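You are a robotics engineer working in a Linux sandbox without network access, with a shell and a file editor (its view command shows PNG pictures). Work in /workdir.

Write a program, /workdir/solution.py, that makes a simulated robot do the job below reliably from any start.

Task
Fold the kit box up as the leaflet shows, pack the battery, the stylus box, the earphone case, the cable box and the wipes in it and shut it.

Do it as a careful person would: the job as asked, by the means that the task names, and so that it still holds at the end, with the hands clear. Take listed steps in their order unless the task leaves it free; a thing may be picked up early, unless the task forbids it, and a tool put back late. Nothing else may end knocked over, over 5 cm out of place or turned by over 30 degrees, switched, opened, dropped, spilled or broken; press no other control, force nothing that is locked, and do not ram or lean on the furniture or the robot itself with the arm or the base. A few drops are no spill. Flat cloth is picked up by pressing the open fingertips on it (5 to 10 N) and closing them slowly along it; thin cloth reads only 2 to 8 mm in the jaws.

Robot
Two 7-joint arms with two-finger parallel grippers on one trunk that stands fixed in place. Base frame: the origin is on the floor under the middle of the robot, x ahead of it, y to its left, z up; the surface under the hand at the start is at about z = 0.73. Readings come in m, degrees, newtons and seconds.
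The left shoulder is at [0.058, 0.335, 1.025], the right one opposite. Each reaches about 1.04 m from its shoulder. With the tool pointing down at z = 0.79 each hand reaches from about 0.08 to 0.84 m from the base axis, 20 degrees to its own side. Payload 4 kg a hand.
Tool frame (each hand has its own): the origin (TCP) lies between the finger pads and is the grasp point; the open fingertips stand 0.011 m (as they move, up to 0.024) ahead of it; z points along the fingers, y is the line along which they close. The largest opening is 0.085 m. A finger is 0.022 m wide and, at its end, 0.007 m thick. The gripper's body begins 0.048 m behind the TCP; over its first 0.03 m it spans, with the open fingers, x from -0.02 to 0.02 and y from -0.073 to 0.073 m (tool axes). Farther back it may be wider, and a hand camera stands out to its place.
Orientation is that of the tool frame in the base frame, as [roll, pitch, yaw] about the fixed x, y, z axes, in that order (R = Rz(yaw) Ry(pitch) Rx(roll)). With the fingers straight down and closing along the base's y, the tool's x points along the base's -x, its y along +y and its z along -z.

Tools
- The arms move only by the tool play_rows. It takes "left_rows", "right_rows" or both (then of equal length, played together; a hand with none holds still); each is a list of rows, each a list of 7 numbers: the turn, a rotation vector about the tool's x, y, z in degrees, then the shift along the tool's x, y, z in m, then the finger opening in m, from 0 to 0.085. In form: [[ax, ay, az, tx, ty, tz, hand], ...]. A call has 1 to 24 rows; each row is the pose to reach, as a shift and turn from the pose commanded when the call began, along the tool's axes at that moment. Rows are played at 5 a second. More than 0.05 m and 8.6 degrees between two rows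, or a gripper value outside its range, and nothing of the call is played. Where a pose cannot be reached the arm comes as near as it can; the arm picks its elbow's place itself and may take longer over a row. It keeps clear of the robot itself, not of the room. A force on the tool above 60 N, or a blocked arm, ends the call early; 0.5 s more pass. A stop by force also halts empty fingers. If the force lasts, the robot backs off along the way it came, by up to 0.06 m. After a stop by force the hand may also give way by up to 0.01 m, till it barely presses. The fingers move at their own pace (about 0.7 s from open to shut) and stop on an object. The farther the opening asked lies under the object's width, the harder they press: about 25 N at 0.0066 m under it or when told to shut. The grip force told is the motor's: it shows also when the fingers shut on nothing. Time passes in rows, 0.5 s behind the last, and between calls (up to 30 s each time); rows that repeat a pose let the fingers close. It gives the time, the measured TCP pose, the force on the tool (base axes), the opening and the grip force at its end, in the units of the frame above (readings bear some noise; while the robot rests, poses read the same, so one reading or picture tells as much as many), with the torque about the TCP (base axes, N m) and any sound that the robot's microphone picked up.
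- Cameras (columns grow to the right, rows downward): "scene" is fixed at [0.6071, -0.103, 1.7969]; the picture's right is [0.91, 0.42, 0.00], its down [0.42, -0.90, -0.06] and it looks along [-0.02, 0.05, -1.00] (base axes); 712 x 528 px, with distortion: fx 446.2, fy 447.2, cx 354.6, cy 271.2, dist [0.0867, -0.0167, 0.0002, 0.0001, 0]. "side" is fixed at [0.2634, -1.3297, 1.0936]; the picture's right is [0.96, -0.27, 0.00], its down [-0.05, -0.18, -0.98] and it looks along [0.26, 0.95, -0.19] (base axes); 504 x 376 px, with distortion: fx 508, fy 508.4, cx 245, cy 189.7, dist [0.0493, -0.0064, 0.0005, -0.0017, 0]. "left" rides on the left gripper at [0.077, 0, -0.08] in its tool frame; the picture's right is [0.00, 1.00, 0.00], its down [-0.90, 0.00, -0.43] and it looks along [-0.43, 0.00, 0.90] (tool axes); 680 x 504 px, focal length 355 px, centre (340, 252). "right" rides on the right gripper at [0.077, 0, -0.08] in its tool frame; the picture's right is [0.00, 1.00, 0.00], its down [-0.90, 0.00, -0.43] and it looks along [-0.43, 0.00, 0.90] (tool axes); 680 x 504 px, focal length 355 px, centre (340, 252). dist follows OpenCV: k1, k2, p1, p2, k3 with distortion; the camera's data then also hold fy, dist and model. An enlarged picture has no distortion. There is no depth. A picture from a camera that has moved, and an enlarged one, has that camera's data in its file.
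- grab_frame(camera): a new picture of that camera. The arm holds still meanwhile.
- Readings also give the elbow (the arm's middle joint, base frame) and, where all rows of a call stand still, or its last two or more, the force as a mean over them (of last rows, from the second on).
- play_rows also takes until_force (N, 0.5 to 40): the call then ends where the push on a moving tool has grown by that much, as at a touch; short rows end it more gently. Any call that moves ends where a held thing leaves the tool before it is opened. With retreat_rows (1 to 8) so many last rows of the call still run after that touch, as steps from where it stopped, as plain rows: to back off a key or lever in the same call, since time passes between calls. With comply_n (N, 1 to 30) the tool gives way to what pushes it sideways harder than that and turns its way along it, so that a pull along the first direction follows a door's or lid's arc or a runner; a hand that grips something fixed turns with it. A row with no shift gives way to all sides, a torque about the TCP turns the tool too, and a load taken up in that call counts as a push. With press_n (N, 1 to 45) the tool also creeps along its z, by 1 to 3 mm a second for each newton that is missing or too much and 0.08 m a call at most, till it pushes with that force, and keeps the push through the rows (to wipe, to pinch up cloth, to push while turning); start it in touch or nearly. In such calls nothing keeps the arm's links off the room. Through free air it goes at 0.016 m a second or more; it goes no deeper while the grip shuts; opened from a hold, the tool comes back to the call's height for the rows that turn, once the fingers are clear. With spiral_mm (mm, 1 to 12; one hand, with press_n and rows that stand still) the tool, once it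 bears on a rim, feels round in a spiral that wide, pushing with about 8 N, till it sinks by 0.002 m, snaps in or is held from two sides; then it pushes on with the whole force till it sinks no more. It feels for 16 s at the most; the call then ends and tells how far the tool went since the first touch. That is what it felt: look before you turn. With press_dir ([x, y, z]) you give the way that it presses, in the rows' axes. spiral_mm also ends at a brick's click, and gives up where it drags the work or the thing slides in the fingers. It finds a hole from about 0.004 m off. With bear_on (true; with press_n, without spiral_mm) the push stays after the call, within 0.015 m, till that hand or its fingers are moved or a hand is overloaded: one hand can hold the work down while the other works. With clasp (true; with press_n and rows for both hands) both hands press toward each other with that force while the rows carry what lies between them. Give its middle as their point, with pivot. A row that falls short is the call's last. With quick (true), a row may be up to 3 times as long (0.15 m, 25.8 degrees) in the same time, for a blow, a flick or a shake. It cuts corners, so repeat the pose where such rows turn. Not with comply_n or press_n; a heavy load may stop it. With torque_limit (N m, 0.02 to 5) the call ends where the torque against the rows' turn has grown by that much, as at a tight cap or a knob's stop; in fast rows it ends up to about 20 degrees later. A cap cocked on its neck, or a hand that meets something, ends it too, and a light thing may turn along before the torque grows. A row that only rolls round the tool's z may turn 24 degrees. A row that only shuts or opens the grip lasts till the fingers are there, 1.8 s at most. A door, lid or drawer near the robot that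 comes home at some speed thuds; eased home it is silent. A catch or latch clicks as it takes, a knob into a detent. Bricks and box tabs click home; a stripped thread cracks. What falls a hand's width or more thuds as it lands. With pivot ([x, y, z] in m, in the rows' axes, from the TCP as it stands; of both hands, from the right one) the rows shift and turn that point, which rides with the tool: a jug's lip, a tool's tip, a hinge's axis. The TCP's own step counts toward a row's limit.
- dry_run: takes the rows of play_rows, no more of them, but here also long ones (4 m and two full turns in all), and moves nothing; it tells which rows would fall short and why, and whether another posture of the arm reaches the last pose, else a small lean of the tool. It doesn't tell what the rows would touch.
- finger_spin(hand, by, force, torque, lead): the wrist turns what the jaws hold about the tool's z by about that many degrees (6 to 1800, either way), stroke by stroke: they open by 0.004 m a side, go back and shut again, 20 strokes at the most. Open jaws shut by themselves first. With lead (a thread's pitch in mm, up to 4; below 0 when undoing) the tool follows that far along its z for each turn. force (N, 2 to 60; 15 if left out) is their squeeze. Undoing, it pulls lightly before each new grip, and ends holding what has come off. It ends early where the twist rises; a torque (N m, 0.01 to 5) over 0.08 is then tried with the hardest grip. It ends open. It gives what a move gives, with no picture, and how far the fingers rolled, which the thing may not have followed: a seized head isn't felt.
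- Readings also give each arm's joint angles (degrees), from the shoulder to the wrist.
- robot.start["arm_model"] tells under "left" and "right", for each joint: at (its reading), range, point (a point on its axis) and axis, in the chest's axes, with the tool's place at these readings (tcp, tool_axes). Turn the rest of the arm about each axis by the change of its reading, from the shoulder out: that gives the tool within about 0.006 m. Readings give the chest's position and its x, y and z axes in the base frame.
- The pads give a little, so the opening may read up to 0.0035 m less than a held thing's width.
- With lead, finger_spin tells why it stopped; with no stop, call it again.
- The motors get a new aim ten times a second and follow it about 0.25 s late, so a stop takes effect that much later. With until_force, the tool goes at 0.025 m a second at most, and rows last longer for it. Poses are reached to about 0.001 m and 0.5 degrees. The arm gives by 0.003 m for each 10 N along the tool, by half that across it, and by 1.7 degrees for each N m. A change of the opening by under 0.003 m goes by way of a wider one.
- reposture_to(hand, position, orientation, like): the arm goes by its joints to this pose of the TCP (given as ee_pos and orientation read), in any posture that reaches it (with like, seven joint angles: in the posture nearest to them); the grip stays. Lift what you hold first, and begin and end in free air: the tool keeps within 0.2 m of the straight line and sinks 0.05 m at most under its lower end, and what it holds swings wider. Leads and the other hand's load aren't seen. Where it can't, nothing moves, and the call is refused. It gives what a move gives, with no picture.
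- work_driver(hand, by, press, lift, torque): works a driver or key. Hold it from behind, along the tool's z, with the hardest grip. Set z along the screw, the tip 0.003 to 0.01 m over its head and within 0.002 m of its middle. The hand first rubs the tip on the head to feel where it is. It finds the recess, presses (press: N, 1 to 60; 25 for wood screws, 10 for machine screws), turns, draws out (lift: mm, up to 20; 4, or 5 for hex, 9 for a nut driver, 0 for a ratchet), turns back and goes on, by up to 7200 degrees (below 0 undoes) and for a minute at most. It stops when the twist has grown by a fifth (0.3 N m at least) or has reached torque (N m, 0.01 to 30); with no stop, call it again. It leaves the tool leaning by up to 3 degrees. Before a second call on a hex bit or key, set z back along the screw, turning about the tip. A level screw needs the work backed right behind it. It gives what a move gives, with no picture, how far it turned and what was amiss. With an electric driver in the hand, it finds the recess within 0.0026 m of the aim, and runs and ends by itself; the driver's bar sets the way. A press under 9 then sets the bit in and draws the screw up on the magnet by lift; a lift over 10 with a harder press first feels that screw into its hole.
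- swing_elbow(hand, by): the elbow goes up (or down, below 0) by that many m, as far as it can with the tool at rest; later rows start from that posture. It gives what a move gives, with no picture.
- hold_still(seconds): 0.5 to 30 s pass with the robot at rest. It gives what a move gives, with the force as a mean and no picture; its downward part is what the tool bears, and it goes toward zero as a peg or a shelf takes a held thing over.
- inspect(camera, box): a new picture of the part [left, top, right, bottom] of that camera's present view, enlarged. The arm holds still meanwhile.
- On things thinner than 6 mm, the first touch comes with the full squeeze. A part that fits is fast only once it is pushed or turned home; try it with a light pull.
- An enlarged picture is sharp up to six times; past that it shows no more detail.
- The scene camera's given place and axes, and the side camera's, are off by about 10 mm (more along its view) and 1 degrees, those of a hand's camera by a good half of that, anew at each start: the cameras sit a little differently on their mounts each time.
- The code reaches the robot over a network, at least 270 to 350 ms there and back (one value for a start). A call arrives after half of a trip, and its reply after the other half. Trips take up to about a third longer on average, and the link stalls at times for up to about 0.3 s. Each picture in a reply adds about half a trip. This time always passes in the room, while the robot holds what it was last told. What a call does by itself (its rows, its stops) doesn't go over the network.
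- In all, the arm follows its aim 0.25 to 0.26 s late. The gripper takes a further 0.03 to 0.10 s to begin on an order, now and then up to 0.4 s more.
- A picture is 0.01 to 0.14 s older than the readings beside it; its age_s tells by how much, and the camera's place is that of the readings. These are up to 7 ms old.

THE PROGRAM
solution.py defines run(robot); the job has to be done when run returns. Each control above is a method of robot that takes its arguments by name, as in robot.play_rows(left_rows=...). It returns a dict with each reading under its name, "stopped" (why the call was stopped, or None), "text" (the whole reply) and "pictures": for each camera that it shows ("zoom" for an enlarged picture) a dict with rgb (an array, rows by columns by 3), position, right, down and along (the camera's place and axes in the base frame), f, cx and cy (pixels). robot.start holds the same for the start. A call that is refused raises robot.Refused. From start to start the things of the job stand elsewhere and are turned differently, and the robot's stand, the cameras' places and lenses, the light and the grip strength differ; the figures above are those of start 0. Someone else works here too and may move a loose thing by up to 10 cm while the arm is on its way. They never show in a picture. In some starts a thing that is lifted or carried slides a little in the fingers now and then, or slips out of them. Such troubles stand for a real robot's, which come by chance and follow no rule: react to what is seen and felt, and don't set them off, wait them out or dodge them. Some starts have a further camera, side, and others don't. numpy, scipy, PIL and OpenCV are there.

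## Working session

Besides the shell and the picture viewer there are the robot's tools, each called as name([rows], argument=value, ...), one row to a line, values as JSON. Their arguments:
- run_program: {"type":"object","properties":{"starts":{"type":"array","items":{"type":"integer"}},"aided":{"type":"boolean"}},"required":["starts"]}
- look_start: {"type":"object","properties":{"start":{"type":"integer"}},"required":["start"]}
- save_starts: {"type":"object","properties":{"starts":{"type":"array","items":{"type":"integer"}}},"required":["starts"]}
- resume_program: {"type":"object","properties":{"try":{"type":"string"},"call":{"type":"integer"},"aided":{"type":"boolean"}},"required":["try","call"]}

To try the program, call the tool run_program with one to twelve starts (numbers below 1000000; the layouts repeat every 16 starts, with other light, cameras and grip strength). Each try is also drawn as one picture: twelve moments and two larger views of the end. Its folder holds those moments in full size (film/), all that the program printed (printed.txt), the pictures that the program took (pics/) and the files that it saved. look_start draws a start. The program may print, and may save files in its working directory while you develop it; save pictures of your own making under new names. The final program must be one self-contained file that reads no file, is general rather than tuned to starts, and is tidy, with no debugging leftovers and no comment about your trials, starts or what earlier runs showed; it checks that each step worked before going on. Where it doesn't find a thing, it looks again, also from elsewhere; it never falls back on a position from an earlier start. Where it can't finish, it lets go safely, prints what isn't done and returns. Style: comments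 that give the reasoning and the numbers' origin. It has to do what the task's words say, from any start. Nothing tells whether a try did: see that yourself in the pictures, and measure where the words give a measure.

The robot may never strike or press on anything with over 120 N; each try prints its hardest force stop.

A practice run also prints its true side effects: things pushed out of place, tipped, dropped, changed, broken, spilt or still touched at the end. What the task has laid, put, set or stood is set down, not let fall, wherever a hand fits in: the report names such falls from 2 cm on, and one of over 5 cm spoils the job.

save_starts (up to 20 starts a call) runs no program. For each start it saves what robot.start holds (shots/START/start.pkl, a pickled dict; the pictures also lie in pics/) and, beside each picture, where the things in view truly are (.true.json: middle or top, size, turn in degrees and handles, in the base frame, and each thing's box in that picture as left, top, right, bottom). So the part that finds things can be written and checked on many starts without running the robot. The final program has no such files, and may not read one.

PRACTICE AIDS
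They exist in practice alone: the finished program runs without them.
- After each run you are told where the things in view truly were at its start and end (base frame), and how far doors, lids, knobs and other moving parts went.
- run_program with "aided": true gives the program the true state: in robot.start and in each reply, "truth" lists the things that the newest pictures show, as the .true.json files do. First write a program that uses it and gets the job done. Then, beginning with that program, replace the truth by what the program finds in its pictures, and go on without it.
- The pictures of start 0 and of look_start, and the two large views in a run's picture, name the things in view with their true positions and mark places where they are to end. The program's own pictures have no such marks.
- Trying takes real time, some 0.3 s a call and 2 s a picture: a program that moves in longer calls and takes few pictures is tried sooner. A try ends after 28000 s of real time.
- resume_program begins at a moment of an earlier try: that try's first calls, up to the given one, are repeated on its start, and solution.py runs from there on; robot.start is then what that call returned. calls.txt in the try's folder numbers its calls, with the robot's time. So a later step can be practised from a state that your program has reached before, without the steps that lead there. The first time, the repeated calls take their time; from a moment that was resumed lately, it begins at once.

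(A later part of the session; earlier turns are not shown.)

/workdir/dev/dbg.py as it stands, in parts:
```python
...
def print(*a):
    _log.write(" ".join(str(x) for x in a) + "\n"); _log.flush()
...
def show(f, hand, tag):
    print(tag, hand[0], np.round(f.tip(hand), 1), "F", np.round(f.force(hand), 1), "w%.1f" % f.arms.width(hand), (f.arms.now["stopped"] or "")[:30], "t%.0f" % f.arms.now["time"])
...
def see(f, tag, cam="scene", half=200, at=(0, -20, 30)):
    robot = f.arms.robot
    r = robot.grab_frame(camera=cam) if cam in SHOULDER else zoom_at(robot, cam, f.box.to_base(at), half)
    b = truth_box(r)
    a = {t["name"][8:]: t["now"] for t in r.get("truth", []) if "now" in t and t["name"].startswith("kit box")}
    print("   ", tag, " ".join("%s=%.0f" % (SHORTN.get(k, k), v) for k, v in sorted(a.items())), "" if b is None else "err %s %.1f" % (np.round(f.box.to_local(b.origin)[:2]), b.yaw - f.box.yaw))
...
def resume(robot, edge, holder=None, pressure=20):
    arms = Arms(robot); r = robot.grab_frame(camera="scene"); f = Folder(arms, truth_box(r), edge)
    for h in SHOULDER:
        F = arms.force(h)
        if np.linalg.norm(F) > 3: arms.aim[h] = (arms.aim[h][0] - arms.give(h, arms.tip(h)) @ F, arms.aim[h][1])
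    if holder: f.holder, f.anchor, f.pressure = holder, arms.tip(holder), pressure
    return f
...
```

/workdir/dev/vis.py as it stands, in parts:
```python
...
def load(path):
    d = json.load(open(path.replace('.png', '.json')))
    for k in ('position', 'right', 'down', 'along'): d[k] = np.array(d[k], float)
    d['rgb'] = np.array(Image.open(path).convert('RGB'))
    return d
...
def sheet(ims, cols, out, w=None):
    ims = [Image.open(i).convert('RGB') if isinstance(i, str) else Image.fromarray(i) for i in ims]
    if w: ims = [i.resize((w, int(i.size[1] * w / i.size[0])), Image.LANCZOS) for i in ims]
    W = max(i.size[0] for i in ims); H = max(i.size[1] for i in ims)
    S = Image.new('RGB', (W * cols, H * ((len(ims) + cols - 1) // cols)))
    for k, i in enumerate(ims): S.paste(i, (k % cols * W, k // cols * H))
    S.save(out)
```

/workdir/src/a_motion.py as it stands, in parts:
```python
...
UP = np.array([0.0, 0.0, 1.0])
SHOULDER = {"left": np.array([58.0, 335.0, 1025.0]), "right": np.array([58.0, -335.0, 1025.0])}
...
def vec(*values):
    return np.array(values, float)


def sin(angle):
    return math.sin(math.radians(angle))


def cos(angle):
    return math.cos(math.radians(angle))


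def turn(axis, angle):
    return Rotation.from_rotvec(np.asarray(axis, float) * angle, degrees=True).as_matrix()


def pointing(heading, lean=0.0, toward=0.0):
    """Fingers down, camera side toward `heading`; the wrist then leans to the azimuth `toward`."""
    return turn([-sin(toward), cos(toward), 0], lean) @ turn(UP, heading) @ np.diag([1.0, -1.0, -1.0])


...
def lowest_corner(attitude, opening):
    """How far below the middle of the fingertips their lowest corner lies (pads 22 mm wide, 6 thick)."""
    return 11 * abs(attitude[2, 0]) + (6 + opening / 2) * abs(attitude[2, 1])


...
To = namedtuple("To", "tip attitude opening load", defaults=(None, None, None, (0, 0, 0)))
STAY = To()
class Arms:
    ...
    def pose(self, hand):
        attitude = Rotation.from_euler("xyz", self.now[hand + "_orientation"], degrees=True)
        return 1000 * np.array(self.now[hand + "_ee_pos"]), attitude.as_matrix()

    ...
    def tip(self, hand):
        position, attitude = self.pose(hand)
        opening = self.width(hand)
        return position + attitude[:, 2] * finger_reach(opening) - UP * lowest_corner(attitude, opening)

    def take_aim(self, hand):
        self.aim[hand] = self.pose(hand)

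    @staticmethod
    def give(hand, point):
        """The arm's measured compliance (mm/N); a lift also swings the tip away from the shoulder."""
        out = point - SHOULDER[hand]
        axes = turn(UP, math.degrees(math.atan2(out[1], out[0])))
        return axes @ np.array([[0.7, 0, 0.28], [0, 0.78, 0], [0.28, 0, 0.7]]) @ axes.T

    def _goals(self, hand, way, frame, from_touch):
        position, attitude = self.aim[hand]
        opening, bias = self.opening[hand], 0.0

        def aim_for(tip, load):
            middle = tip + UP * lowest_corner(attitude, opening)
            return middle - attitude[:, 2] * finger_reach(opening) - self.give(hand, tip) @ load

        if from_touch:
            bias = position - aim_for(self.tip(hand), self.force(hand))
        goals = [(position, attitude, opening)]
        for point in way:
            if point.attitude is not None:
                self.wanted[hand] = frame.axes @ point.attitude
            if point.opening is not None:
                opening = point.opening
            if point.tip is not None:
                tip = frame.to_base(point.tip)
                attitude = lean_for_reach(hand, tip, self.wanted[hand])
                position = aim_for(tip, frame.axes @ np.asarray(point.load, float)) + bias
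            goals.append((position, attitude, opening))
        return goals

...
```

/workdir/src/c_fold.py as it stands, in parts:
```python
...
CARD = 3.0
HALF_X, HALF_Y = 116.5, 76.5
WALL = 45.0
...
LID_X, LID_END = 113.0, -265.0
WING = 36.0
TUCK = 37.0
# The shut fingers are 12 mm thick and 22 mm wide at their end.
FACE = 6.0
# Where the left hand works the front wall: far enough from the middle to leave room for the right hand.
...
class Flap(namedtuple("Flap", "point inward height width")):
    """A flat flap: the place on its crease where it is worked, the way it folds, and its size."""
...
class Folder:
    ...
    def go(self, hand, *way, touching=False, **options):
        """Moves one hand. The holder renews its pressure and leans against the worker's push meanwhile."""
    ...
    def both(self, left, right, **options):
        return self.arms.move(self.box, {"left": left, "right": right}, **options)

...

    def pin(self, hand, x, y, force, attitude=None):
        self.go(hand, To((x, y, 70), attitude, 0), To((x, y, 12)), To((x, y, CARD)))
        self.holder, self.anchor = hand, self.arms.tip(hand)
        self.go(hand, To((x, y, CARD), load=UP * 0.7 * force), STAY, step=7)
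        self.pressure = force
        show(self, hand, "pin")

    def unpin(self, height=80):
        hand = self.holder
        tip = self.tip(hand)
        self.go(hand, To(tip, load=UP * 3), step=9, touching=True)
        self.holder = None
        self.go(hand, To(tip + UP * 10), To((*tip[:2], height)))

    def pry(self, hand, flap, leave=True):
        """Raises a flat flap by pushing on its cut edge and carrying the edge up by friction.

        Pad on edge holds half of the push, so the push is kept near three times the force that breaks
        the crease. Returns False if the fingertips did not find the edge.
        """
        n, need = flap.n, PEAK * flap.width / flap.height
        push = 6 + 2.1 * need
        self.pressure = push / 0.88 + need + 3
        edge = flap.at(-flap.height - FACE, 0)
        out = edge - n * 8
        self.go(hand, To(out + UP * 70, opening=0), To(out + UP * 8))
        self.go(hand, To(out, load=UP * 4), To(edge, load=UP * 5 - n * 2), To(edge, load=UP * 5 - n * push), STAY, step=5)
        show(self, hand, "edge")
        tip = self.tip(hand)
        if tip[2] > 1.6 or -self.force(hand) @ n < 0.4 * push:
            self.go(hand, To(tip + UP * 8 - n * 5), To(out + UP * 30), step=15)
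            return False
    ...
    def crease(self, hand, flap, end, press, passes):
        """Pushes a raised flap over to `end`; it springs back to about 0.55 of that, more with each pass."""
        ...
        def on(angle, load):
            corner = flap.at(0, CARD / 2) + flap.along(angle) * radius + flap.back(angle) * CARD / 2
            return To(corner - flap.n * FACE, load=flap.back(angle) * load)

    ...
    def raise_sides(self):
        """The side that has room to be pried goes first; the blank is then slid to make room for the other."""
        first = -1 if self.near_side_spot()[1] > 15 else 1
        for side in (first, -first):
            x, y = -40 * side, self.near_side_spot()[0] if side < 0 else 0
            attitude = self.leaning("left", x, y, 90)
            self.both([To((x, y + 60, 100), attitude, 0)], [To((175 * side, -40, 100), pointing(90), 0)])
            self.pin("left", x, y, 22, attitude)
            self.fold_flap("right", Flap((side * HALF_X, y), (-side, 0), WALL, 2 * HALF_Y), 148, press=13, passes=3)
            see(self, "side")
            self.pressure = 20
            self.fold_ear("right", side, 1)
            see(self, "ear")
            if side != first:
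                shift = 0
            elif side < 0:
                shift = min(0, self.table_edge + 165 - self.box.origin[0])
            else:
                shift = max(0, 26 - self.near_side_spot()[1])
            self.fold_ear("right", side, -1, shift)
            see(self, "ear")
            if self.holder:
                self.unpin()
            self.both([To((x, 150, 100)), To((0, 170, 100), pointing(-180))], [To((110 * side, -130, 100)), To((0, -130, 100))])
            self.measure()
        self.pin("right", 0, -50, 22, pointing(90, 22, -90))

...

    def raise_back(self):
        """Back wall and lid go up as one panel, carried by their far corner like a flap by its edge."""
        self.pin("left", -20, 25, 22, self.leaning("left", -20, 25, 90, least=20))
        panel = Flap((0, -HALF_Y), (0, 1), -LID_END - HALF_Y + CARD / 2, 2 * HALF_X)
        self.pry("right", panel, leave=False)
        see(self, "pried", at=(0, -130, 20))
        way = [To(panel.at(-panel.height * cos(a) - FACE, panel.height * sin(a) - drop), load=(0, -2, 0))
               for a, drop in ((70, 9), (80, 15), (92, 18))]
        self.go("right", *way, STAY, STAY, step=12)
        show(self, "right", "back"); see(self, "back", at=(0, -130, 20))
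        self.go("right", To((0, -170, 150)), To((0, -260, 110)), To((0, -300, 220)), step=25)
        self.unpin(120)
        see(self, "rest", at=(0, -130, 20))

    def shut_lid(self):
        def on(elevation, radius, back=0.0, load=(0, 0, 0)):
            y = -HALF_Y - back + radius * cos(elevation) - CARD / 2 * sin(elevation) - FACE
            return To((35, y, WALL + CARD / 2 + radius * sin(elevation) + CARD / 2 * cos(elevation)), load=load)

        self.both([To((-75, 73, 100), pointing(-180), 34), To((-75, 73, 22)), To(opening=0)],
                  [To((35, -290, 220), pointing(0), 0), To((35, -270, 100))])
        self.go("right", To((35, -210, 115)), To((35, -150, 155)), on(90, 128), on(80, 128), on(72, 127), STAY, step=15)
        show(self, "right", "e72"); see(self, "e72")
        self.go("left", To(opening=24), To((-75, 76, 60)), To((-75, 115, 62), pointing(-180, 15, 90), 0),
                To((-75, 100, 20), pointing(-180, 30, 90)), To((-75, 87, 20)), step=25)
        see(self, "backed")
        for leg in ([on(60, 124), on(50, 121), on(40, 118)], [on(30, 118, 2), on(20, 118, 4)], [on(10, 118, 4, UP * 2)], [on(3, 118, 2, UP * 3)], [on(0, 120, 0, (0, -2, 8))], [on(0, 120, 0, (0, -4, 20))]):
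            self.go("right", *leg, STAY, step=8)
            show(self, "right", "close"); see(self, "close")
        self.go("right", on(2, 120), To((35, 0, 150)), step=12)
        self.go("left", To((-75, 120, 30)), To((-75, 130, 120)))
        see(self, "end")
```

```bash
cd /workdir && python3 - <<'EOF'
import re
p='src/a_motion.py'; s=open(p).read()
old=s[s.index("    @staticmethod\n    def give"):s.index("    def _goals")]
new='''    @staticmethod
    def give(hand, point):
        """The arm's measured compliance (mm/N). It grows with the reach, and a lift also swings the tip outward."""
        out = (point - SHOULDER[hand]) / 1000
        reach = math.hypot(out[0], out[1])
        swing, lift = max(0.28, 0.42 * reach), max(0.7, 0.3 + 1.18 * reach ** 2)
        axes = turn(UP, math.degrees(math.atan2(out[1], out[0])))
        return axes @ np.array([[0.7, 0, swing], [0, 0.78, 0], [swing, 0, lift]]) @ axes.T

'''
open(p,'w').write(s.replace(old,new))
p='src/c_fold.py'; s=open(p).read()
s=s.replace('''        push = 6 + 2.1 * need
        self.pressure = push / 0.88 + need + 3
''','''        self.press((6 + 2.1 * need) / 0.88 + need + 3)
        push = min(6 + 2.1 * need, 0.8 * self.pressure)
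''')
s=s.replace('''    def pin(self, hand, x, y, force, attitude=None):''','''    def press(self, force):
        """Sets the holder's pressure. An arm that is bent by more than about 35 mm counts as blocked."""
        self.pressure = min(force, 28 / self.arms.give(self.holder, self.anchor)[2, 2])

    def pin(self, hand, x, y, force, attitude=None):''')
s=s.replace('''        self.pressure = force
        show(self, hand, "pin")''','''        self.press(force)
        show(self, hand, "pin")''')
s=s.replace("            self.pressure = 20\n","            self.press(20)\n")
old=s[s.index("    def raise_back"):s.index("    def shut_lid")]
new='''    def push_lid_up(self, x, start):
        """Back wall and lid go up as one panel, pushed at their far corner by the back of the fingers."""
        way = [To((x, -HALF_Y - PANEL * cos(start) - 34, 150), pointing(0), 0)]
        for angle in np.linspace(start, 91, 8):
            tip = vec(x, -HALF_Y - PANEL * cos(angle) - 14, PANEL * sin(angle) - 15)
            way += [To(tip - (0, 20, 0))] * (angle == start) + [To(tip, load=(0, -1.5, 0))]
        return way

    def raise_back(self):
        """Lifting the lid by its tuck flap breaks the back wall's crease and leaves room for a finger under it."""
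        def hold(angle):
            lean = angle / 2
            return To((0, -HALF_Y - PANEL * cos(angle) + 18 * sin(lean), PANEL * sin(angle) + 18 * cos(lean)),
                      pointing(0, lean, 90))

        self.both([To((-40, 0, 110), pointing(-180, 18, 90), 0)], [To((0, LID_END, 70), pointing(0), 34)])
        self.pin("left", -40, 0, 24)
        self.go("right", To((0, LID_END, 18)), To(opening=0), STAY, step=30)
        show(self, "right", "pinch")
        self.go("right", *[hold(angle) for angle in range(8, 41, 8)], STAY, step=20)
        show(self, "right", "lifted"); see(self, "lifted", at=(0, -130, 20))
        self.go("right", To(opening=40), To((0, -240, 165), pointing(0)))
        see(self, "let go", at=(0, -130, 20))
        way = self.push_lid_up(0, 12)
        self.go("right", *way[:2])
        self.go("right", *way[2:], STAY, STAY, step=20)
        show(self, "right", "back"); see(self, "back", at=(0, -130, 20))
        self.go("right", *way[:3:-1], To((0, -300, 90)), To((0, -300, 230)), step=30)
        self.unpin(120)
        see(self, "rest", at=(0, -130, 20))

'''
s=s.replace(old,new)
s=s.replace("TUCK = 37.0\n","TUCK = 37.0\nPANEL = -LID_END - HALF_Y\n")
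s=s.replace('''                  [To((35, -290, 220), pointing(0), 0), To((35, -270, 100))])
        self.go("right", To((35, -210, 115)), To((35, -150, 155)), on(90, 128), on(80, 128), on(72, 127), STAY, step=15)
''','''                  [To((35, -290, 220), pointing(0), 0), self.push_lid_up(35, 40)[1]])
        self.go("right", *self.push_lid_up(35, 40)[2:-1], on(90, 128), on(80, 128), on(72, 127), STAY, step=15)
''')
open(p,'w').write(s)
EOF
cat > dev/e11.py <<'EOF'
def job(robot):
    f = resume(robot, 399); arms = f.arms
    arms.wanted = {"left": arms.pose("left")[1], "right": f.box.axes @ pointing(0)}
    f.both([To((-10, -170, 30)), To((-10, -150, 90)), To((-20, 0, 110))], [To((0, -305, 10)), To((0, -325, 80))]); f.measure()
    f.raise_back(); f.shut_lid()
    see(f, "side", cam="side") if "side" in robot.start["pictures"] else None
    robot.hold_still(seconds=5); see(f, "later")
EOF
dev/mk e11
```

```text
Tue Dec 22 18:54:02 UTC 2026
```

resume_program(try="026_start12", call=153, aided=true)

```text
start 12: the program crashed; ended at 375 s after 14 calls; force stops 0; side effects: kit box is still touched; picture: runs/028_start12/film.png
truly, at the start (base frame, m): kit box middle [0.6, -0.242, 0.731], turned -177.0 degrees; battery middle [0.477, -0.01, 0.739], turned -114.0 degrees; kit box inside top [0.6, -0.243, 0.733], turned -177.0 degrees; stylus box middle [0.503, 0.081, 0.738], turned 108.0 degrees; earphone case middle [0.752, -0.057, 0.739], turned -101.0 degrees; cable box middle [0.63, 0.084, 0.739], turned 135.0 degrees; wipes middle [0.746, 0.072, 0.738], turned 4.0 degrees; grey castor wheel middle [0.483, 0.158, 0.739], turned -90.0 degrees; castor body middle [0.624, 0.218, 0.757], turned -90.0 degrees; grey castor wheel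 middle [0.483, 0.242, 0.739], turned -90.0 degrees; body rest middle [0.63, 0.218, 0.745], turned -90.0 degrees; castor stem middle [0.483, 0.315, 0.758], turned -90.0 degrees; kit box right side middle [0.461, -0.249, 0.731], turned to 0.0 degrees (shut 90.0, open 0.0); kit box right back ear middle [0.467, -0.348, 0.731], turned to 0.0 degrees (shut 90.0, open 0.0); brake disc middle [0.467, 0.358, 0.752], turned -90.0 degrees; kit box right front ear middle [0.456, -0.147, 0.731], turned to -0.0 degrees (shut 90.0, open 0.0)
truly, at the end (base frame, m): kit box middle [0.582, -0.192, 0.731], turned -178.0 degrees; battery middle [0.477, -0.01, 0.739], turned -114.0 degrees; kit box inside top [0.582, -0.194, 0.733], turned -178.0 degrees; stylus box middle [0.503, 0.081, 0.738], turned 108.0 degrees; earphone case middle [0.752, -0.057, 0.739], turned -101.0 degrees; cable box middle [0.63, 0.084, 0.739], turned 135.0 degrees; wipes middle [0.746, 0.072, 0.738], turned 4.0 degrees; kit box inner wall middle [0.58, -0.123, 0.754], turned to 88.5 degrees (shut 90.0, open 0.0); kit box right side middle [0.465, -0.196, 0.754], turned to 89.5 degrees (shut 90.0, open 0.0); kit box front wall middle [0.579, -0.115, 0.754], turned to 89.3 degrees (shut 90.0, open 0.0); kit box wall top middle [0.58, -0.119, 0.776], turned to 90.6 degrees (shut 90.0, open 0.0); kit box right back ear middle [0.492, -0.263, 0.754], turned to 100.8 degrees (shut 90.0, open 0.0); kit box back wall middle [0.584, -0.291, 0.734], turned to 7.8 degrees (shut 90.0, open 0.0); kit box lid flap middle [0.589, -0.458, 0.769], turned to 76.6 degrees (shut 90.0, open 0.0); kit box left back ear middle [0.675, -0.26, 0.754], turned to 96.4 degrees (shut 90.0, open 0.0); kit box left side middle [0.698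, -0.189, 0.754], turned to 89.6 degrees (shut 90.0, open 0.0)
truly, parts that move: kit box right side turns from 90 (shut) to 0 (open) degrees: 0 at the start, 0 to 89.6 on the way, 89.5 at the end; kit box right back ear turns from 90 (shut) to 0 (open) degrees: 0 at the start, 0 to 100.8 on the way, 100.8 at the end; kit box right front ear turns from 90 (shut) to 0 (open) degrees: -0 at the start, -0 to -0 on the way, -0 at the end; kit box lid turns from 90 (shut) to 0 (open) degrees: 0 at the start, -2.3 to 11.7 on the way, -2.3 at the end; kit box lid flap turns from 90 (shut) to 0 (open) degrees: 93.3 at the start, 66.4 to 93.3 on the way, 76.6 at the end; kit box back wall turns from 90 (shut) to 0 (open) degrees: -0 at the start, -0 to 31.8 on the way, 7.8 at the end; kit box right lid wing turns from 90 (shut) to 0 (open) degrees: 95.3 at the start, 95.3 to 95.3 on the way, 95.3 at the end; kit box left lid wing turns from 90 (shut) to 0 (open) degrees: 96 at the start, 95.9 to 96 on the way, 95.9 at the end
Traceback (most recent call last):
  File "solution.py", line 635, in run
    try: job(robot)
         ~~~^^^^^^^
  File "solution.py", line 664, in job
    f.raise_back(); f.shut_lid()
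    ~~~~~~~~~~~~^^
  File "solution.py", line 534, in raise_back
    way = self.push_lid_up(0, 12)
  File "solution.py", line 516, in push_lid_up
    way += [To(tip - (0, 20, 0))] * (angle == start) + [To(tip, load=(0, -1.5, 0))]
           ~~~~~~~~~~~~~~~~~~~~~~~^~~~~~~~~~~~~~~~~~
TypeError: can't multiply sequence by non-int of type 'numpy.bool'
```

```bash
cd /workdir; dev/last 60
```

```text
== runs/028_start12
    measure: err [0. 1.] 0.0
pin l [-41.4   1.7   1. ] F [ 0.1 -0.7 12.5] w0.1  t364
pinch r [  -3.1 -264.9   18.9] F [-0.2 -0.5 -0.3] w2.8  t367
lifted r [  -1.7 -213.   137. ] F [-2.3  1.1 -2.1] w3.2  t370
    lifted BW=32 FW=89 IW=88 LW=96 LID=12 TF=66 RBE=101 RW=95 RS=90 WT=91 err [1. 0.] 0.8
    let go BW=8 FW=89 IW=88 LBE=96 LS=90 LID=-2 TF=77 RBE=101 RS=90 WT=91 err [0. 0.] 0.8
    f.raise_back(); f.shut_lid()
    ~~~~~~~~~~~~^^
  File "solution.py", line 534, in raise_back
    way = self.push_lid_up(0, 12)
  File "solution.py", line 516, in push_lid_up
    way += [To(tip - (0, 20, 0))] * (angle == start) + [To(tip, load=(0, -1.5, 0))]
           ~~~~~~~~~~~~~~~~~~~~~~~^~~~~~~~~~~~~~~~~~
TypeError: can't multiply sequence by non-int of type 'numpy.bool'
```

```bash
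cd /workdir
python3 - <<'EOF'
p='src/c_fold.py'; s=open(p).read()
old=s[s.index("    def push_lid_up"):s.index("    def shut_lid")]
new='''    def behind_lid(self, angle, clear=0.0):
        """Back wall and lid go up as one panel; this puts the fingers against its far corner."""
        tip = (35, -HALF_Y - PANEL * cos(angle) - 12.5 - clear, PANEL * sin(angle) - 15)
        return To(tip, pointing(90), 0, (0, 0 if clear else -1.5, 0))

    def raise_back(self):
        """Lifting the lid by a wing breaks the back wall's crease and leaves room for the fingers behind it.

        A crease gives at once when it is bent back, so the jaws hold the wing a little past square.
        """
        def hold(angle, above=0.0, opening=None):
            lift = turn((-1, 0, 0), angle)
            attitude = lift @ turn((0, -1, 0), 10) @ pointing(90, 22, -90)
            tip = vec(0, -HALF_Y, 0) + lift @ vec(LID_X - 3.5, -135, 19 + above)
            return To(tip - UP * lowest_corner(attitude, 3), attitude, opening)

        self.both([To((-40, 0, 110), pointing(-180, 18, 90), 0)], [To((100, -280, 90)), hold(0, 50, 34)])
        self.pin("left", -40, 0, 24)
        self.go("right", hold(0), To(opening=0), STAY, step=30)
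        show(self, "right", "pinch")
        self.go("right", *[hold(angle) for angle in range(7, 50, 7)], STAY, step=20)
        show(self, "right", "lifted"); see(self, "lifted", at=(0, -130, 20))
        self.go("right", To(opening=34), To((100, -180, 170)), To((35, -290, 150), pointing(90), 0))
        see(self, "let go", at=(0, -130, 20))
        self.go("right", self.behind_lid(12, 20))
        self.go("right", *[self.behind_lid(angle) for angle in np.linspace(12, 91, 8)], STAY, STAY, step=20)
        show(self, "right", "back"); see(self, "back", at=(0, -130, 20))
        self.go("right", *[self.behind_lid(angle, 5) for angle in (75, 60, 45)], To((35, -290, 120)), To((35, -300, 230)), step=30)
        self.unpin(120)
        see(self, "rest", at=(0, -130, 20))

'''
s=s.replace(old,new)
s=s.replace('''                  [To((35, -290, 220), pointing(0), 0), self.push_lid_up(35, 40)[1]])
        self.go("right", *self.push_lid_up(35, 40)[2:-1], on(90, 128), on(80, 128), on(72, 127), STAY, step=15)
''','''                  [To((35, -290, 220), pointing(90), 0), self.behind_lid(35, 30)])
        self.go("right", *[self.behind_lid(angle) for angle in (40, 55, 70, 85)], on(90, 128), on(80, 128), on(72, 127), STAY, step=15)
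''')
s=s.replace("CARD / 2 * sin(elevation) - FACE\n","CARD / 2 * sin(elevation) - 11\n")
open(p,'w').write(s)
EOF
cat > dev/e11.py <<'EOF'
def job(robot):
    f = resume(robot, 399); arms = f.arms
    arms.wanted = {"left": arms.pose("left")[1], "right": f.box.axes @ pointing(0)}
    f.go("right", To((0, -305, 10)), To((50, -325, 60)))
    f.holder, f.anchor = "left", arms.tip("left"); f.press(20)
    f.crease("right", Flap((50, LID_END), (0, 1), TUCK, 210), 172, 12, 2); see(f, "flap", at=(0, -130, 20))
    f.unpin(); f.go("left", To((-20, 0, 110)))
    f.measure()
    f.raise_back(); f.shut_lid()
    see(f, "side", cam="side") if "side" in robot.start["pictures"] else None
    robot.hold_still(seconds=5); see(f, "later")
EOF
dev/mk e11
```

```text
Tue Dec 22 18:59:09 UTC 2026
```

resume_program(try="026_start12", call=153, aided=true)

```text
start 12: the program ran to its end; ended at 457 s after 63 calls; force stops 0; side effects: none; picture: runs/029_start12/film.png
truly, at the start (base frame, m): kit box middle [0.6, -0.242, 0.731], turned -177.0 degrees; battery middle [0.477, -0.01, 0.739], turned -114.0 degrees; kit box inside top [0.6, -0.243, 0.733], turned -177.0 degrees; stylus box middle [0.503, 0.081, 0.738], turned 108.0 degrees; earphone case middle [0.752, -0.057, 0.739], turned -101.0 degrees; cable box middle [0.63, 0.084, 0.739], turned 135.0 degrees; wipes middle [0.746, 0.072, 0.738], turned 4.0 degrees; grey castor wheel middle [0.483, 0.158, 0.739], turned -90.0 degrees; castor body middle [0.624, 0.218, 0.757], turned -90.0 degrees; grey castor wheel middle [0.483, 0.242, 0.739], turned -90.0 degrees; body rest middle [0.63, 0.218, 0.745], turned -90.0 degrees; castor stem middle [0.483, 0.315, 0.758], turned -90.0 degrees; kit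 box right side middle [0.461, -0.249, 0.731], turned to 0.0 degrees (shut 90.0, open 0.0); kit box right back ear middle [0.467, -0.348, 0.731], turned to 0.0 degrees (shut 90.0, open 0.0); brake disc middle [0.467, 0.358, 0.752], turned -90.0 degrees; kit box right front ear middle [0.456, -0.147, 0.731], turned to -0.0 degrees (shut 90.0, open 0.0)
truly, at the end (base frame, m): kit box middle [0.564, -0.038, 0.731], turned -164.0 degrees; battery middle [0.458, 0.038, 0.739], turned -76.0 degrees; kit box inside top [0.565, -0.039, 0.733], turned -164.0 degrees; stylus box middle [0.502, 0.084, 0.738], turned 104.0 degrees; earphone case middle [0.752, -0.057, 0.739], turned -101.0 degrees; cable box middle [0.628, 0.095, 0.739], turned 125.0 degrees; wipes middle [0.746, 0.072, 0.738], turned 4.0 degrees; kit box lid flap middle [0.593, -0.138, 0.905], turned to 100.4 degrees (shut 90.0, open 0.0); kit box lid middle [0.596, -0.148, 0.836], turned to 36.6 degrees (shut 90.0, open 0.0); kit box right lid wing middle [0.485, -0.163, 0.84], turned to 95.2 degrees (shut 90.0, open 0.0); kit box right side middle [0.452, -0.07, 0.754], turned to 89.4 degrees (shut 90.0, open 0.0); kit box wall top middle [0.544, 0.033, 0.777], turned to 88.4 degrees (shut 90.0, open 0.0); kit box left lid wing middle [0.697, -0.102, 0.84], turned to 95.9 degrees (shut 90.0, open 0.0); kit box right back ear middle [0.495, -0.129, 0.754], turned to 100.4 degrees (shut 90.0, open 0.0); kit box inner wall middle [0.545, 0.029, 0.755], turned to 90.7 degrees (shut 90.0, open 0.0); kit box front wall middle [0.543, 0.036, 0.754], turned to 89.3 degrees (shut 90.0, open 0.0)
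truly, parts that move: kit box right side turns from 90 (shut) to 0 (open) degrees: 0 at the start, 0 to 89.6 on the way, 89.4 at the end; kit box right back ear turns from 90 (shut) to 0 (open) degrees: 0 at the start, 0 to 100.8 on the way, 100.4 at the end; kit box right front ear turns from 90 (shut) to 0 (open) degrees: -0 at the start, -0 to -0 on the way, -0 at the end; kit box lid turns from 90 (shut) to 0 (open) degrees: 0 at the start, -2.4 to 63.8 on the way, 36.6 at the end; kit box lid flap turns from 90 (shut) to 0 (open) degrees: 93.3 at the start, 93.3 to 172 on the way, 100.4 at the end; kit box back wall turns from 90 (shut) to 0 (open) degrees: -0 at the start, -0.1 to 90.9 on the way, 47.1 at the end; kit box right lid wing turns from 90 (shut) to 0 (open) degrees: 95.3 at the start, 95.2 to 95.3 on the way, 95.2 at the end; kit box left lid wing turns from 90 (shut) to 0 (open) degrees: 96 at the start, 95.9 to 100.3 on the way, 95.9 at the end
```

```bash
cd /workdir; dev/last 60
```

```text
== runs/029_start12
crease r [  48.2 -245.6    5. ] F [ 0.5 -2.6 14.7] w0.2  t360
    flap LBE=96 LW=96 LS=90 TF=100 RBE=101 RW=95 RS=90 err [-0.  0.] 0.0
    measure: err [0. 0.] 0.0
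pin l [-40.   -0.7   1.3] F [ 2.6 -2.4 10.8] w0.1  t385
pinch r [ 109.  -210.1   16.6] F [0.8 0.1 1.1] w2.5  t388
lifted r [ 109.3 -151.9  107.2] F [-2.1  0.3 -3.6] w2.5  t390
    lifted BW=43 FW=89 IW=88 LBE=96 LW=99 LID=6 TF=100 RBE=101 RS=90 WT=91 err [1. 0.] 0.0
    let go BW=12 FW=89 IW=88 LBE=96 LS=90 LID=-2 TF=100 RBE=101 RS=90 WT=91 err [0. 0.] 0.0
back r [ 36.4 -85.1 172.4] F [ 0.5 -1.6  1.3] w0.0  t402
    back BW=84 FW=89 IW=89 LW=96 LID=10 TF=100 RBE=101 RW=95 RS=90 WT=90 err [0. 0.] 0.0
    rest BW=36 FW=89 IW=89 LBE=96 TF=100 RBE=101 RW=95 RS=90 WT=90 err [1. 0.] 0.0
e72 r [ 34.2 -51.2 167.3] F [ 0.5 -1.9  1.2] w0.0  t420
    e72 BW=91 FW=90 IW=90 LW=96 LID=17 TF=100 RBE=101 RW=95 RS=90 WT=90 err [ 1. -3.] 0.3
    backed BW=66 FW=89 IW=91 LW=96 LID=7 TF=100 RBE=100 RS=90 WT=88 err [-12.  92.] 16.2
close r [ 34.5   2.6 127.7] F [-0.8 -1.2  6.6] w0.0  t428
    close FW=89 IW=91 LW=96 LID=58 TF=100 RBE=100 RW=95 RS=90 WT=88 err [ -7. 110.] 18.9
close r [34.4 18.5 89. ] F [-0.3 -0.4 -0.1] w0.0  t432
    close BW=56 FW=89 IW=91 LID=47 TF=100 RBE=100 RW=95 RS=90 WT=88 err [ -9. 113.] 20.8
close r [34.9 24.1 65.5] F [ 0.8 -0.4 -0.4] w0.0  t435
    close BW=59 FW=89 IW=91 LW=96 LID=45 TF=100 RBE=100 RW=95 RS=90 WT=88 err [-12. 120.] 21.6
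close r [34.3 27.7 53.8] F [ 0.6 -0.4  4.9] w0.0  t438
    close BW=55 FW=89 IW=91 LW=96 LID=50 TF=106 RBE=100 RW=95 RS=90 WT=88 err [-14. 129.] 20.8
close r [33.9 32.1 46. ] F [ 2.  -2.8  7.3] w0.0  t440
    close BW=43 FW=89 IW=91 LW=96 LID=62 TF=112 RBE=100 RW=95 RS=90 WT=88 err [-15. 139.] 20.0
close r [29.9 35.  34.4] F [ 0.3 -0.6  3.1] w0.0  t443
    close BW=40 IW=91 LBE=96 LW=96 LID=60 TF=129 RBE=100 RW=95 RS=89 WT=88 err [-16. 153.] 16.2
    end FW=89 IW=91 LW=96 LID=37 TF=100 RBE=100 RW=95 RS=89 WT=88 err [-13. 153.] 15.1
    later FW=89 IW=91 LW=96 LID=37 TF=100 RBE=100 RW=95 RS=89 WT=88 err [-13. 153.] 15.1
```

```bash
cd /workdir && sed -n '178,192p' runs/029_start12/calls.txt | cut -c1-100; python3 - <<'EOF'
p='src/c_fold.py'; s=open(p).read()
old=s[s.index("    def shut_lid"):]
new='''    def shut_lid(self):
        """The right hand swings the lid over; the light box would slide away but for the left fingers before it."""
        attitude = pointing(0, 10, -90)

        def on(elevation, radius, back=0.0, load=(0, 0, 0)):
            y = -HALF_Y - back + radius * cos(elevation) - CARD / 2 * sin(elevation) - FACE
            return To((0, y, WALL + CARD / 2 + radius * sin(elevation) + CARD / 2 * cos(elevation) - 2), load=load)

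        self.both([To((0, 130, 110), pointing(90, 30, 90), 60), To((0, 105, 32)), To((0, 88, 30))],
                  [To((0, -290, 220), attitude, 0), self.behind_lid(30, 30, attitude)])
        see(self, "backed")
        self.go("right", *[self.behind_lid(angle, 0, attitude) for angle in (35, 50, 65, 80, 92)], on(80, 127), on(72, 126), STAY, step=15)
        show(self, "right", "e72"); show(self, "left", "e72"); see(self, "e72")
        for leg in ([on(60, 124), on(50, 121), on(40, 118)], [on(30, 118, 1), on(20, 118, 2)], [on(10, 118, 2, UP * 2)], [on(3, 118, 2, UP * 3)], [on(0, 120, 0, (0, -2, 8))], [on(0, 120, 0, (0, -4, 20))]):
            self.go("right", *leg, STAY, step=8)
            show(self, "right", "close"); see(self, "close")
        see(self, "close", cam="left")
        self.go("right", on(2, 120), To((0, 30, 70)), To((0, 0, 150)), step=12)
        self.go("left", To((0, 120, 32)), To((0, 130, 120)))
        see(self, "end"); see(self, "end", cam="left")
'''
s=s.replace(old,new)
s=s.replace('''def behind_lid(self, angle, clear=0.0):''','''def behind_lid(self, angle, clear=0.0, attitude=pointing(90)):''')
s=s.replace('''        tip = (35, -HALF_Y - PANEL''','''        tip = (0, -HALF_Y - PANEL''').replace("To(tip, pointing(90), 0, (0, 0 if","To(tip, attitude, 0, (0, 0 if")
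s=s.replace("To((35, -290, 150), pointing(90), 0)","To((0, -290, 150), pointing(90), 0)").replace("To((35, -290, 120)), To((35, -300, 230))","To((0, -290, 120)), To((0, -300, 230))").replace("np.linspace(12, 91, 8)","np.linspace(12, 94, 8)")
open(p,'w').write(s)
EOF
cat > dev/e12.py <<'EOF'
def job(robot):
    f = resume(robot, 399); arms = f.arms
    arms.wanted = {h: arms.pose(h)[1] for h in SHOULDER}
    f.go("left", To((0, 110, 130), pointing(-90)), To((0, 130, 130), pointing(0)), To((0, 130, 130), pointing(80)))
    f.shut_lid()
    see(f, "side", cam="side") if "side" in robot.start["pictures"] else None
    robot.hold_still(seconds=5); see(f, "later")
EOF
dev/mk e12
```

```text
178 402.2 s grab_frame
179 402.8 s inspect
180 406.4 s play_rows
181 407.9 s play_rows
182 410.3 s play_rows
183 410.6 s grab_frame
184 411.4 s inspect
185 414.6 s play_rows
186 419.9 s play_rows
187 420.2 s grab_frame
188 420.8 s inspect
189 423.8 s play_rows
190 424.2 s grab_frame
191 424.7 s inspect
192 428.0 s play_rows
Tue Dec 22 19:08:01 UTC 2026
```

resume_program(try="029_start12", call=184, aided=true)

```text
start 12: the program ran to its end; ended at 466 s after 36 calls; force stops 0; side effects: kit box lid is still touched; picture: runs/030_start12/film.png
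truly, at the start (base frame, m): kit box middle [0.6, -0.242, 0.731], turned -177.0 degrees; battery middle [0.477, -0.01, 0.739], turned -114.0 degrees; kit box inside top [0.6, -0.243, 0.733], turned -177.0 degrees; stylus box middle [0.503, 0.081, 0.738], turned 108.0 degrees; earphone case middle [0.752, -0.057, 0.739], turned -101.0 degrees; cable box middle [0.63, 0.084, 0.739], turned 135.0 degrees; wipes middle [0.746, 0.072, 0.738], turned 4.0 degrees; grey castor wheel middle [0.483, 0.158, 0.739], turned -90.0 degrees; castor body middle [0.624, 0.218, 0.757], turned -90.0 degrees; grey castor wheel middle [0.483, 0.242, 0.739], turned -90.0 degrees; body rest middle [0.63, 0.218, 0.745], turned -90.0 degrees; castor stem middle [0.483, 0.315, 0.758], turned -90.0 degrees; kit box right side middle [0.461, -0.249, 0.731], turned to 0.0 degrees (shut 90.0, open 0.0); kit box right back ear middle [0.467, -0.348, 0.731], turned to 0.0 degrees (shut 90.0, open 0.0); brake disc middle [0.467, 0.358, 0.752], turned -90.0 degrees; kit box right front ear middle [0.456, -0.147, 0.731], turned to -0.0 degrees (shut 90.0, open 0.0)
truly, at the end (base frame, m): kit box middle [0.58, -0.187, 0.731], turned -179.0 degrees; battery middle [0.477, -0.01, 0.739], turned -114.0 degrees; kit box inside top [0.58, -0.189, 0.733], turned -179.0 degrees; stylus box middle [0.503, 0.081, 0.738], turned 108.0 degrees; earphone case middle [0.752, -0.057, 0.739], turned -101.0 degrees; cable box middle [0.63, 0.084, 0.739], turned 135.0 degrees; wipes middle [0.746, 0.072, 0.738], turned 4.0 degrees; kit box lid flap middle [0.58, -0.176, 0.87], turned to 99.7 degrees (shut 90.0, open 0.0); kit box lid middle [0.581, -0.234, 0.829], turned to 59.6 degrees (shut 90.0, open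 0.0); kit box wall top middle [0.578, -0.114, 0.777], turned to 90.2 degrees (shut 90.0, open 0.0); kit box front wall middle [0.578, -0.11, 0.754], turned to 89.3 degrees (shut 90.0, open 0.0); kit box inner wall middle [0.578, -0.117, 0.754], turned to 88.9 degrees (shut 90.0, open 0.0); kit box left lid wing middle [0.691, -0.216, 0.821], turned to 95.9 degrees (shut 90.0, open 0.0); kit box right lid wing middle [0.47, -0.221, 0.82], turned to 95.2 degrees (shut 90.0, open 0.0); kit box left front ear middle [0.666, -0.112, 0.754], turned to 89.6 degrees (shut 90.0, open 0.0); kit box back wall middle [0.582, -0.272, 0.753], turned to 69.8 degrees (shut 90.0, open 0.0)
truly, parts that move: kit box right side turns from 90 (shut) to 0 (open) degrees: 0 at the start, 0 to 90 on the way, 90 at the end; kit box right back ear turns from 90 (shut) to 0 (open) degrees: 0 at the start, 0 to 100.8 on the way, 90.1 at the end; kit box right front ear turns from 90 (shut) to 0 (open) degrees: -0 at the start, -0 to -0 on the way, -0 at the end; kit box lid turns from 90 (shut) to 0 (open) degrees: 0 at the start, -2.4 to 92.1 on the way, 59.6 at the end; kit box lid flap turns from 90 (shut) to 0 (open) degrees: 93.3 at the start, 93.3 to 172 on the way, 99.7 at the end; kit box back wall turns from 90 (shut) to 0 (open) degrees: -0 at the start, -0.1 to 90.9 on the way, 69.8 at the end; kit box right lid wing turns from 90 (shut) to 0 (open) degrees: 95.3 at the start, 95.2 to 95.3 on the way, 95.2 at the end; kit box left lid wing turns from 90 (shut) to 0 (open) degrees: 96 at the start, 95.9 to 100.3 on the way, 95.9 at the end
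```

```bash
cd /workdir; dev/last 60; ls runs/030_start12/pics | grep png | tr '\n' ' '
```

```text
== runs/030_start12
    backed FW=89 IW=89 LW=96 LS=90 TF=100 RW=95 RS=90 WT=90 err [0. 0.] 0.0
e72 r [ -1.6 -47.5 167.9] F [-1.1 -0.3  2.6] w0.2  t432
e72 l [-4.  89.8 28.9] F [-0.5  0.4  0.4] w61.0  t432
    e72 FW=89 IW=89 LW=96 LS=90 LID=44 TF=100 RW=95 RS=90 WT=90 err [-1.  2.] 0.0
close r [ -1.4   5.5 122.8] F [-0.8 -0.4  0.9] w0.2  t436
    close BW=91 FW=89 IW=89 LW=96 LS=90 LID=47 TF=100 RW=95 RS=90 WT=90 err [-1.  3.] 0.0
close r [-1.4 24.2 88.8] F [-0.1  1.2  1.7] w0.2  t439
    close BW=91 FW=89 IW=89 LW=96 LS=90 LID=66 TF=100 RW=95 RS=90 WT=90 err [-1.  2.] 0.0
close r [-1.7 30.8 67.6] F [ 0.8 -0.4  1.5] w0.2  t442
    close BW=91 FW=89 IW=89 LW=96 LS=90 LID=78 TF=100 RW=95 RS=90 WT=90 err [-1.  2.] 0.0
close r [-2.1 32.3 52.6] F [-0.3  0.4  0.9] w0.2  t445
    close BW=91 FW=89 IW=89 LW=96 LS=90 LID=86 TF=100 RW=95 RS=90 WT=90 err [-1.  2.] 0.0
close r [-1.7 35.6 41.8] F [-0.2 -2.7  3.6] w0.2  t448
    close BW=91 FW=89 IW=89 LW=96 LS=90 LID=92 TF=100 RW=95 RS=90 WT=90 err [-1.  3.] 0.0
close r [-1.7 35.8 41.1] F [ 2.  -2.5 13.3] w0.2  t450
    close BW=91 FW=89 IW=89 LW=96 LS=90 LID=92 TF=100 RW=95 RS=90 WT=90 err [-1.  3.] 0.0
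    close BW=91 FW=89 IW=89 LW=96 LS=90 LID=92 TF=100 RW=95 RS=90 WT=90 err [-1.  3.] 0.0
    end BW=70 FW=89 IW=89 LW=96 LID=60 TF=100 RBE=90 RW=95 RS=90 WT=90 err [-1.  4.] 0.0
    end BW=70 FW=89 IW=89 LW=96 LID=60 TF=100 RBE=90 RW=95 WT=90 err [-1.  4.] 0.0
    later BW=70 FW=89 IW=89 LW=96 LID=60 TF=100 RBE=90 RW=95 WT=90 err [-1.  4.] 0.0
226_zoom.png 227_scene.png 231_scene.png 232_zoom.png 234_scene.png 235_zoom.png 237_scene.png 238_zoom.png 240_scene.png 241_zoom.png 243_scene.png 244_zoom.png 246_scene.png 247_zoom.png 249_scene.png 250_zoom.png 252_scene.png 253_zoom.png 254_left.png 257_scene.png 258_zoom.png 259_left.png 261_scene.png 262_zoom.png 
```

```bash
cd /workdir && python3 -c "
import sys; sys.path.insert(0,'dev')
from vis import *
sheet(['runs/030_start12/pics/%s.png'%n for n in ('244_zoom','253_zoom','254_left','259_left')],2,'tmp.png',680)
"; ls runs/002_start1/pics runs/003_start14/pics | grep png | tr '\n' ' '; python3 - <<'EOF'
import json
d=json.load(open('/workdir/shots/12/pics/000_scene.true.json'))
for t in (d if isinstance(d,list) else d.get('things',d)):
    if 'kit' in t['name']: print(t)
EOF
```

```text
000_left.png 000_right.png 000_scene.png 000_side.png 001_zoom.png 002_zoom.png 003_zoom.png 004_zoom.png 005_zoom.png 006_zoom.png 000_left.png 000_right.png 000_scene.png 000_side.png 002_right.png 004_right.png 007_right.png 009_right.png 012_right.png 013_zoom.png 014_zoom.png 015_zoom.png 016_zoom.png {'name': 'kit box', 'centre': [0.6, -0.242, 0.731], 'size': [0.233, 0.153, 0.003], 'yaw': -177.0, 'tilt': 0, 'foot_top_z': [0.73, 0.733], 'box': [338, 206, 499, 372]}
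{'name': 'kit box inside', 'top': [0.6, -0.243, 0.733], 'size': [0.206, 0.116], 'yaw': -177.0}
{'name': 'kit box right side', 'centre': [0.461, -0.249, 0.731], 'moves': 'turns', 'axis': [-0.05, 1.0, 0.0], 'pivot': [0.484, -0.248, 0.731], 'now': 0.0, 'shut_open': [90.0, 0.0], 'box': [428, 316, 520, 395]}
{'name': 'kit box right back ear', 'centre': [0.467, -0.348, 0.731], 'handles': [[0.472, -0.366, 0.731]], 'moves': 'turns', 'axis': [-1.0, -0.05, 0.0], 'pivot': [0.465, -0.322, 0.731], 'now': 0.0, 'shut_open': [90.0, 0.0], 'box': [505, 304, 539, 337]}
{'name': 'kit box right front ear', 'centre': [0.456, -0.147, 0.731], 'handles': [[0.459, -0.125, 0.731]], 'moves': 'turns', 'axis': [1.0, 0.05, 0.0], 'pivot': [0.457, -0.176, 0.731], 'now': -0.0, 'shut_open': [90.0, 0.0], 'box': [400, 372, 445, 411]}
```

View /workdir/tmp.png

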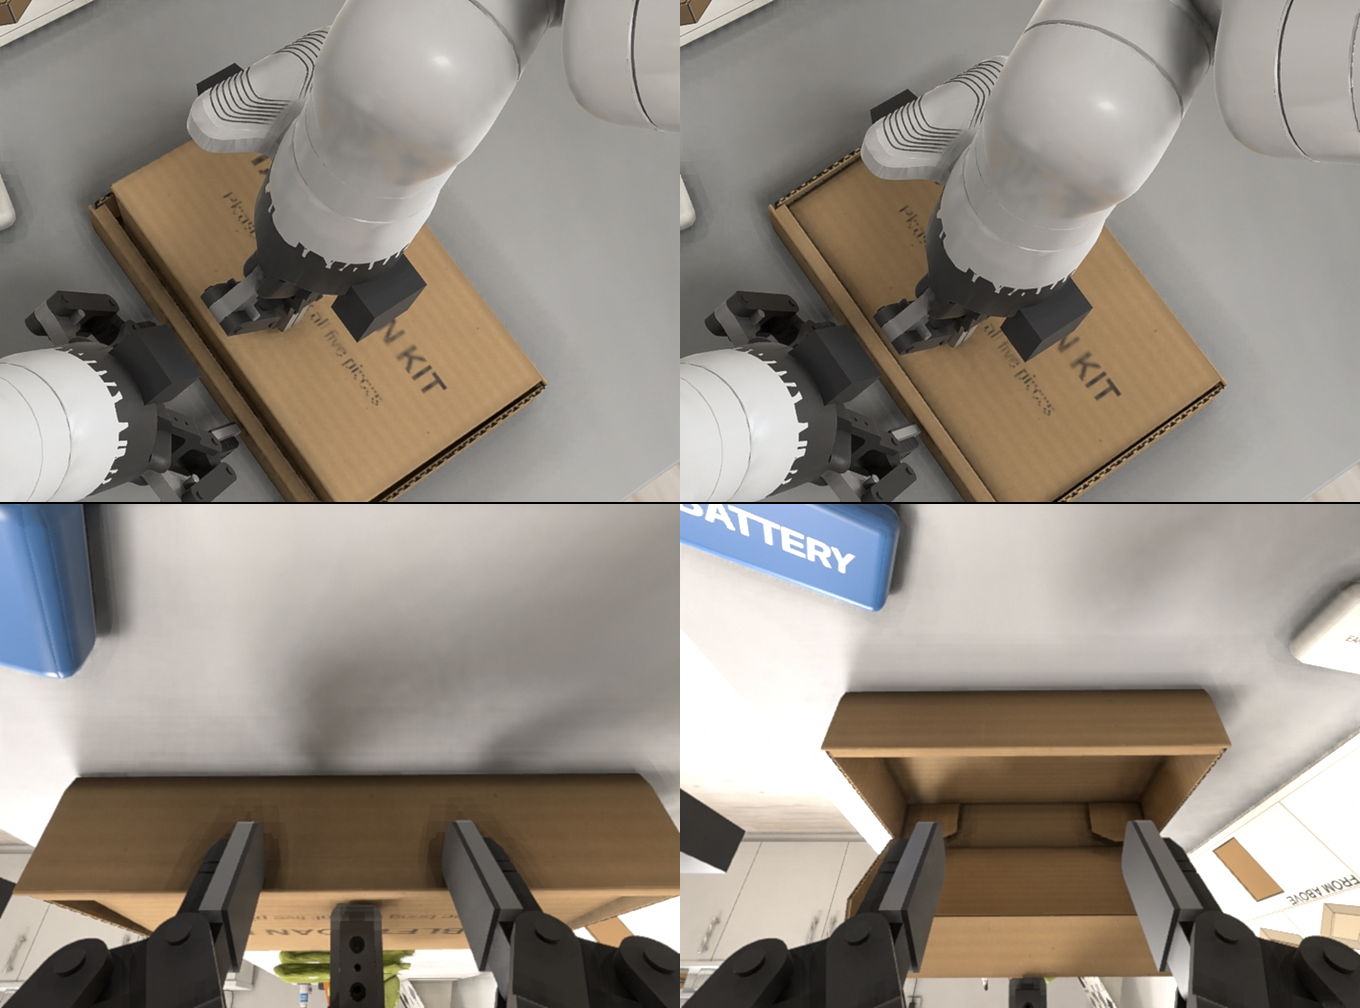

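```bash
cd /workdir && python3 -c "
import sys; sys.path.insert(0,'dev')
from vis import *
sheet(['runs/002_start1/pics/00%d_zoom.png'%n for n in range(1,7)],3,'tmp.png',600)
"
```

```text
(no output)
```

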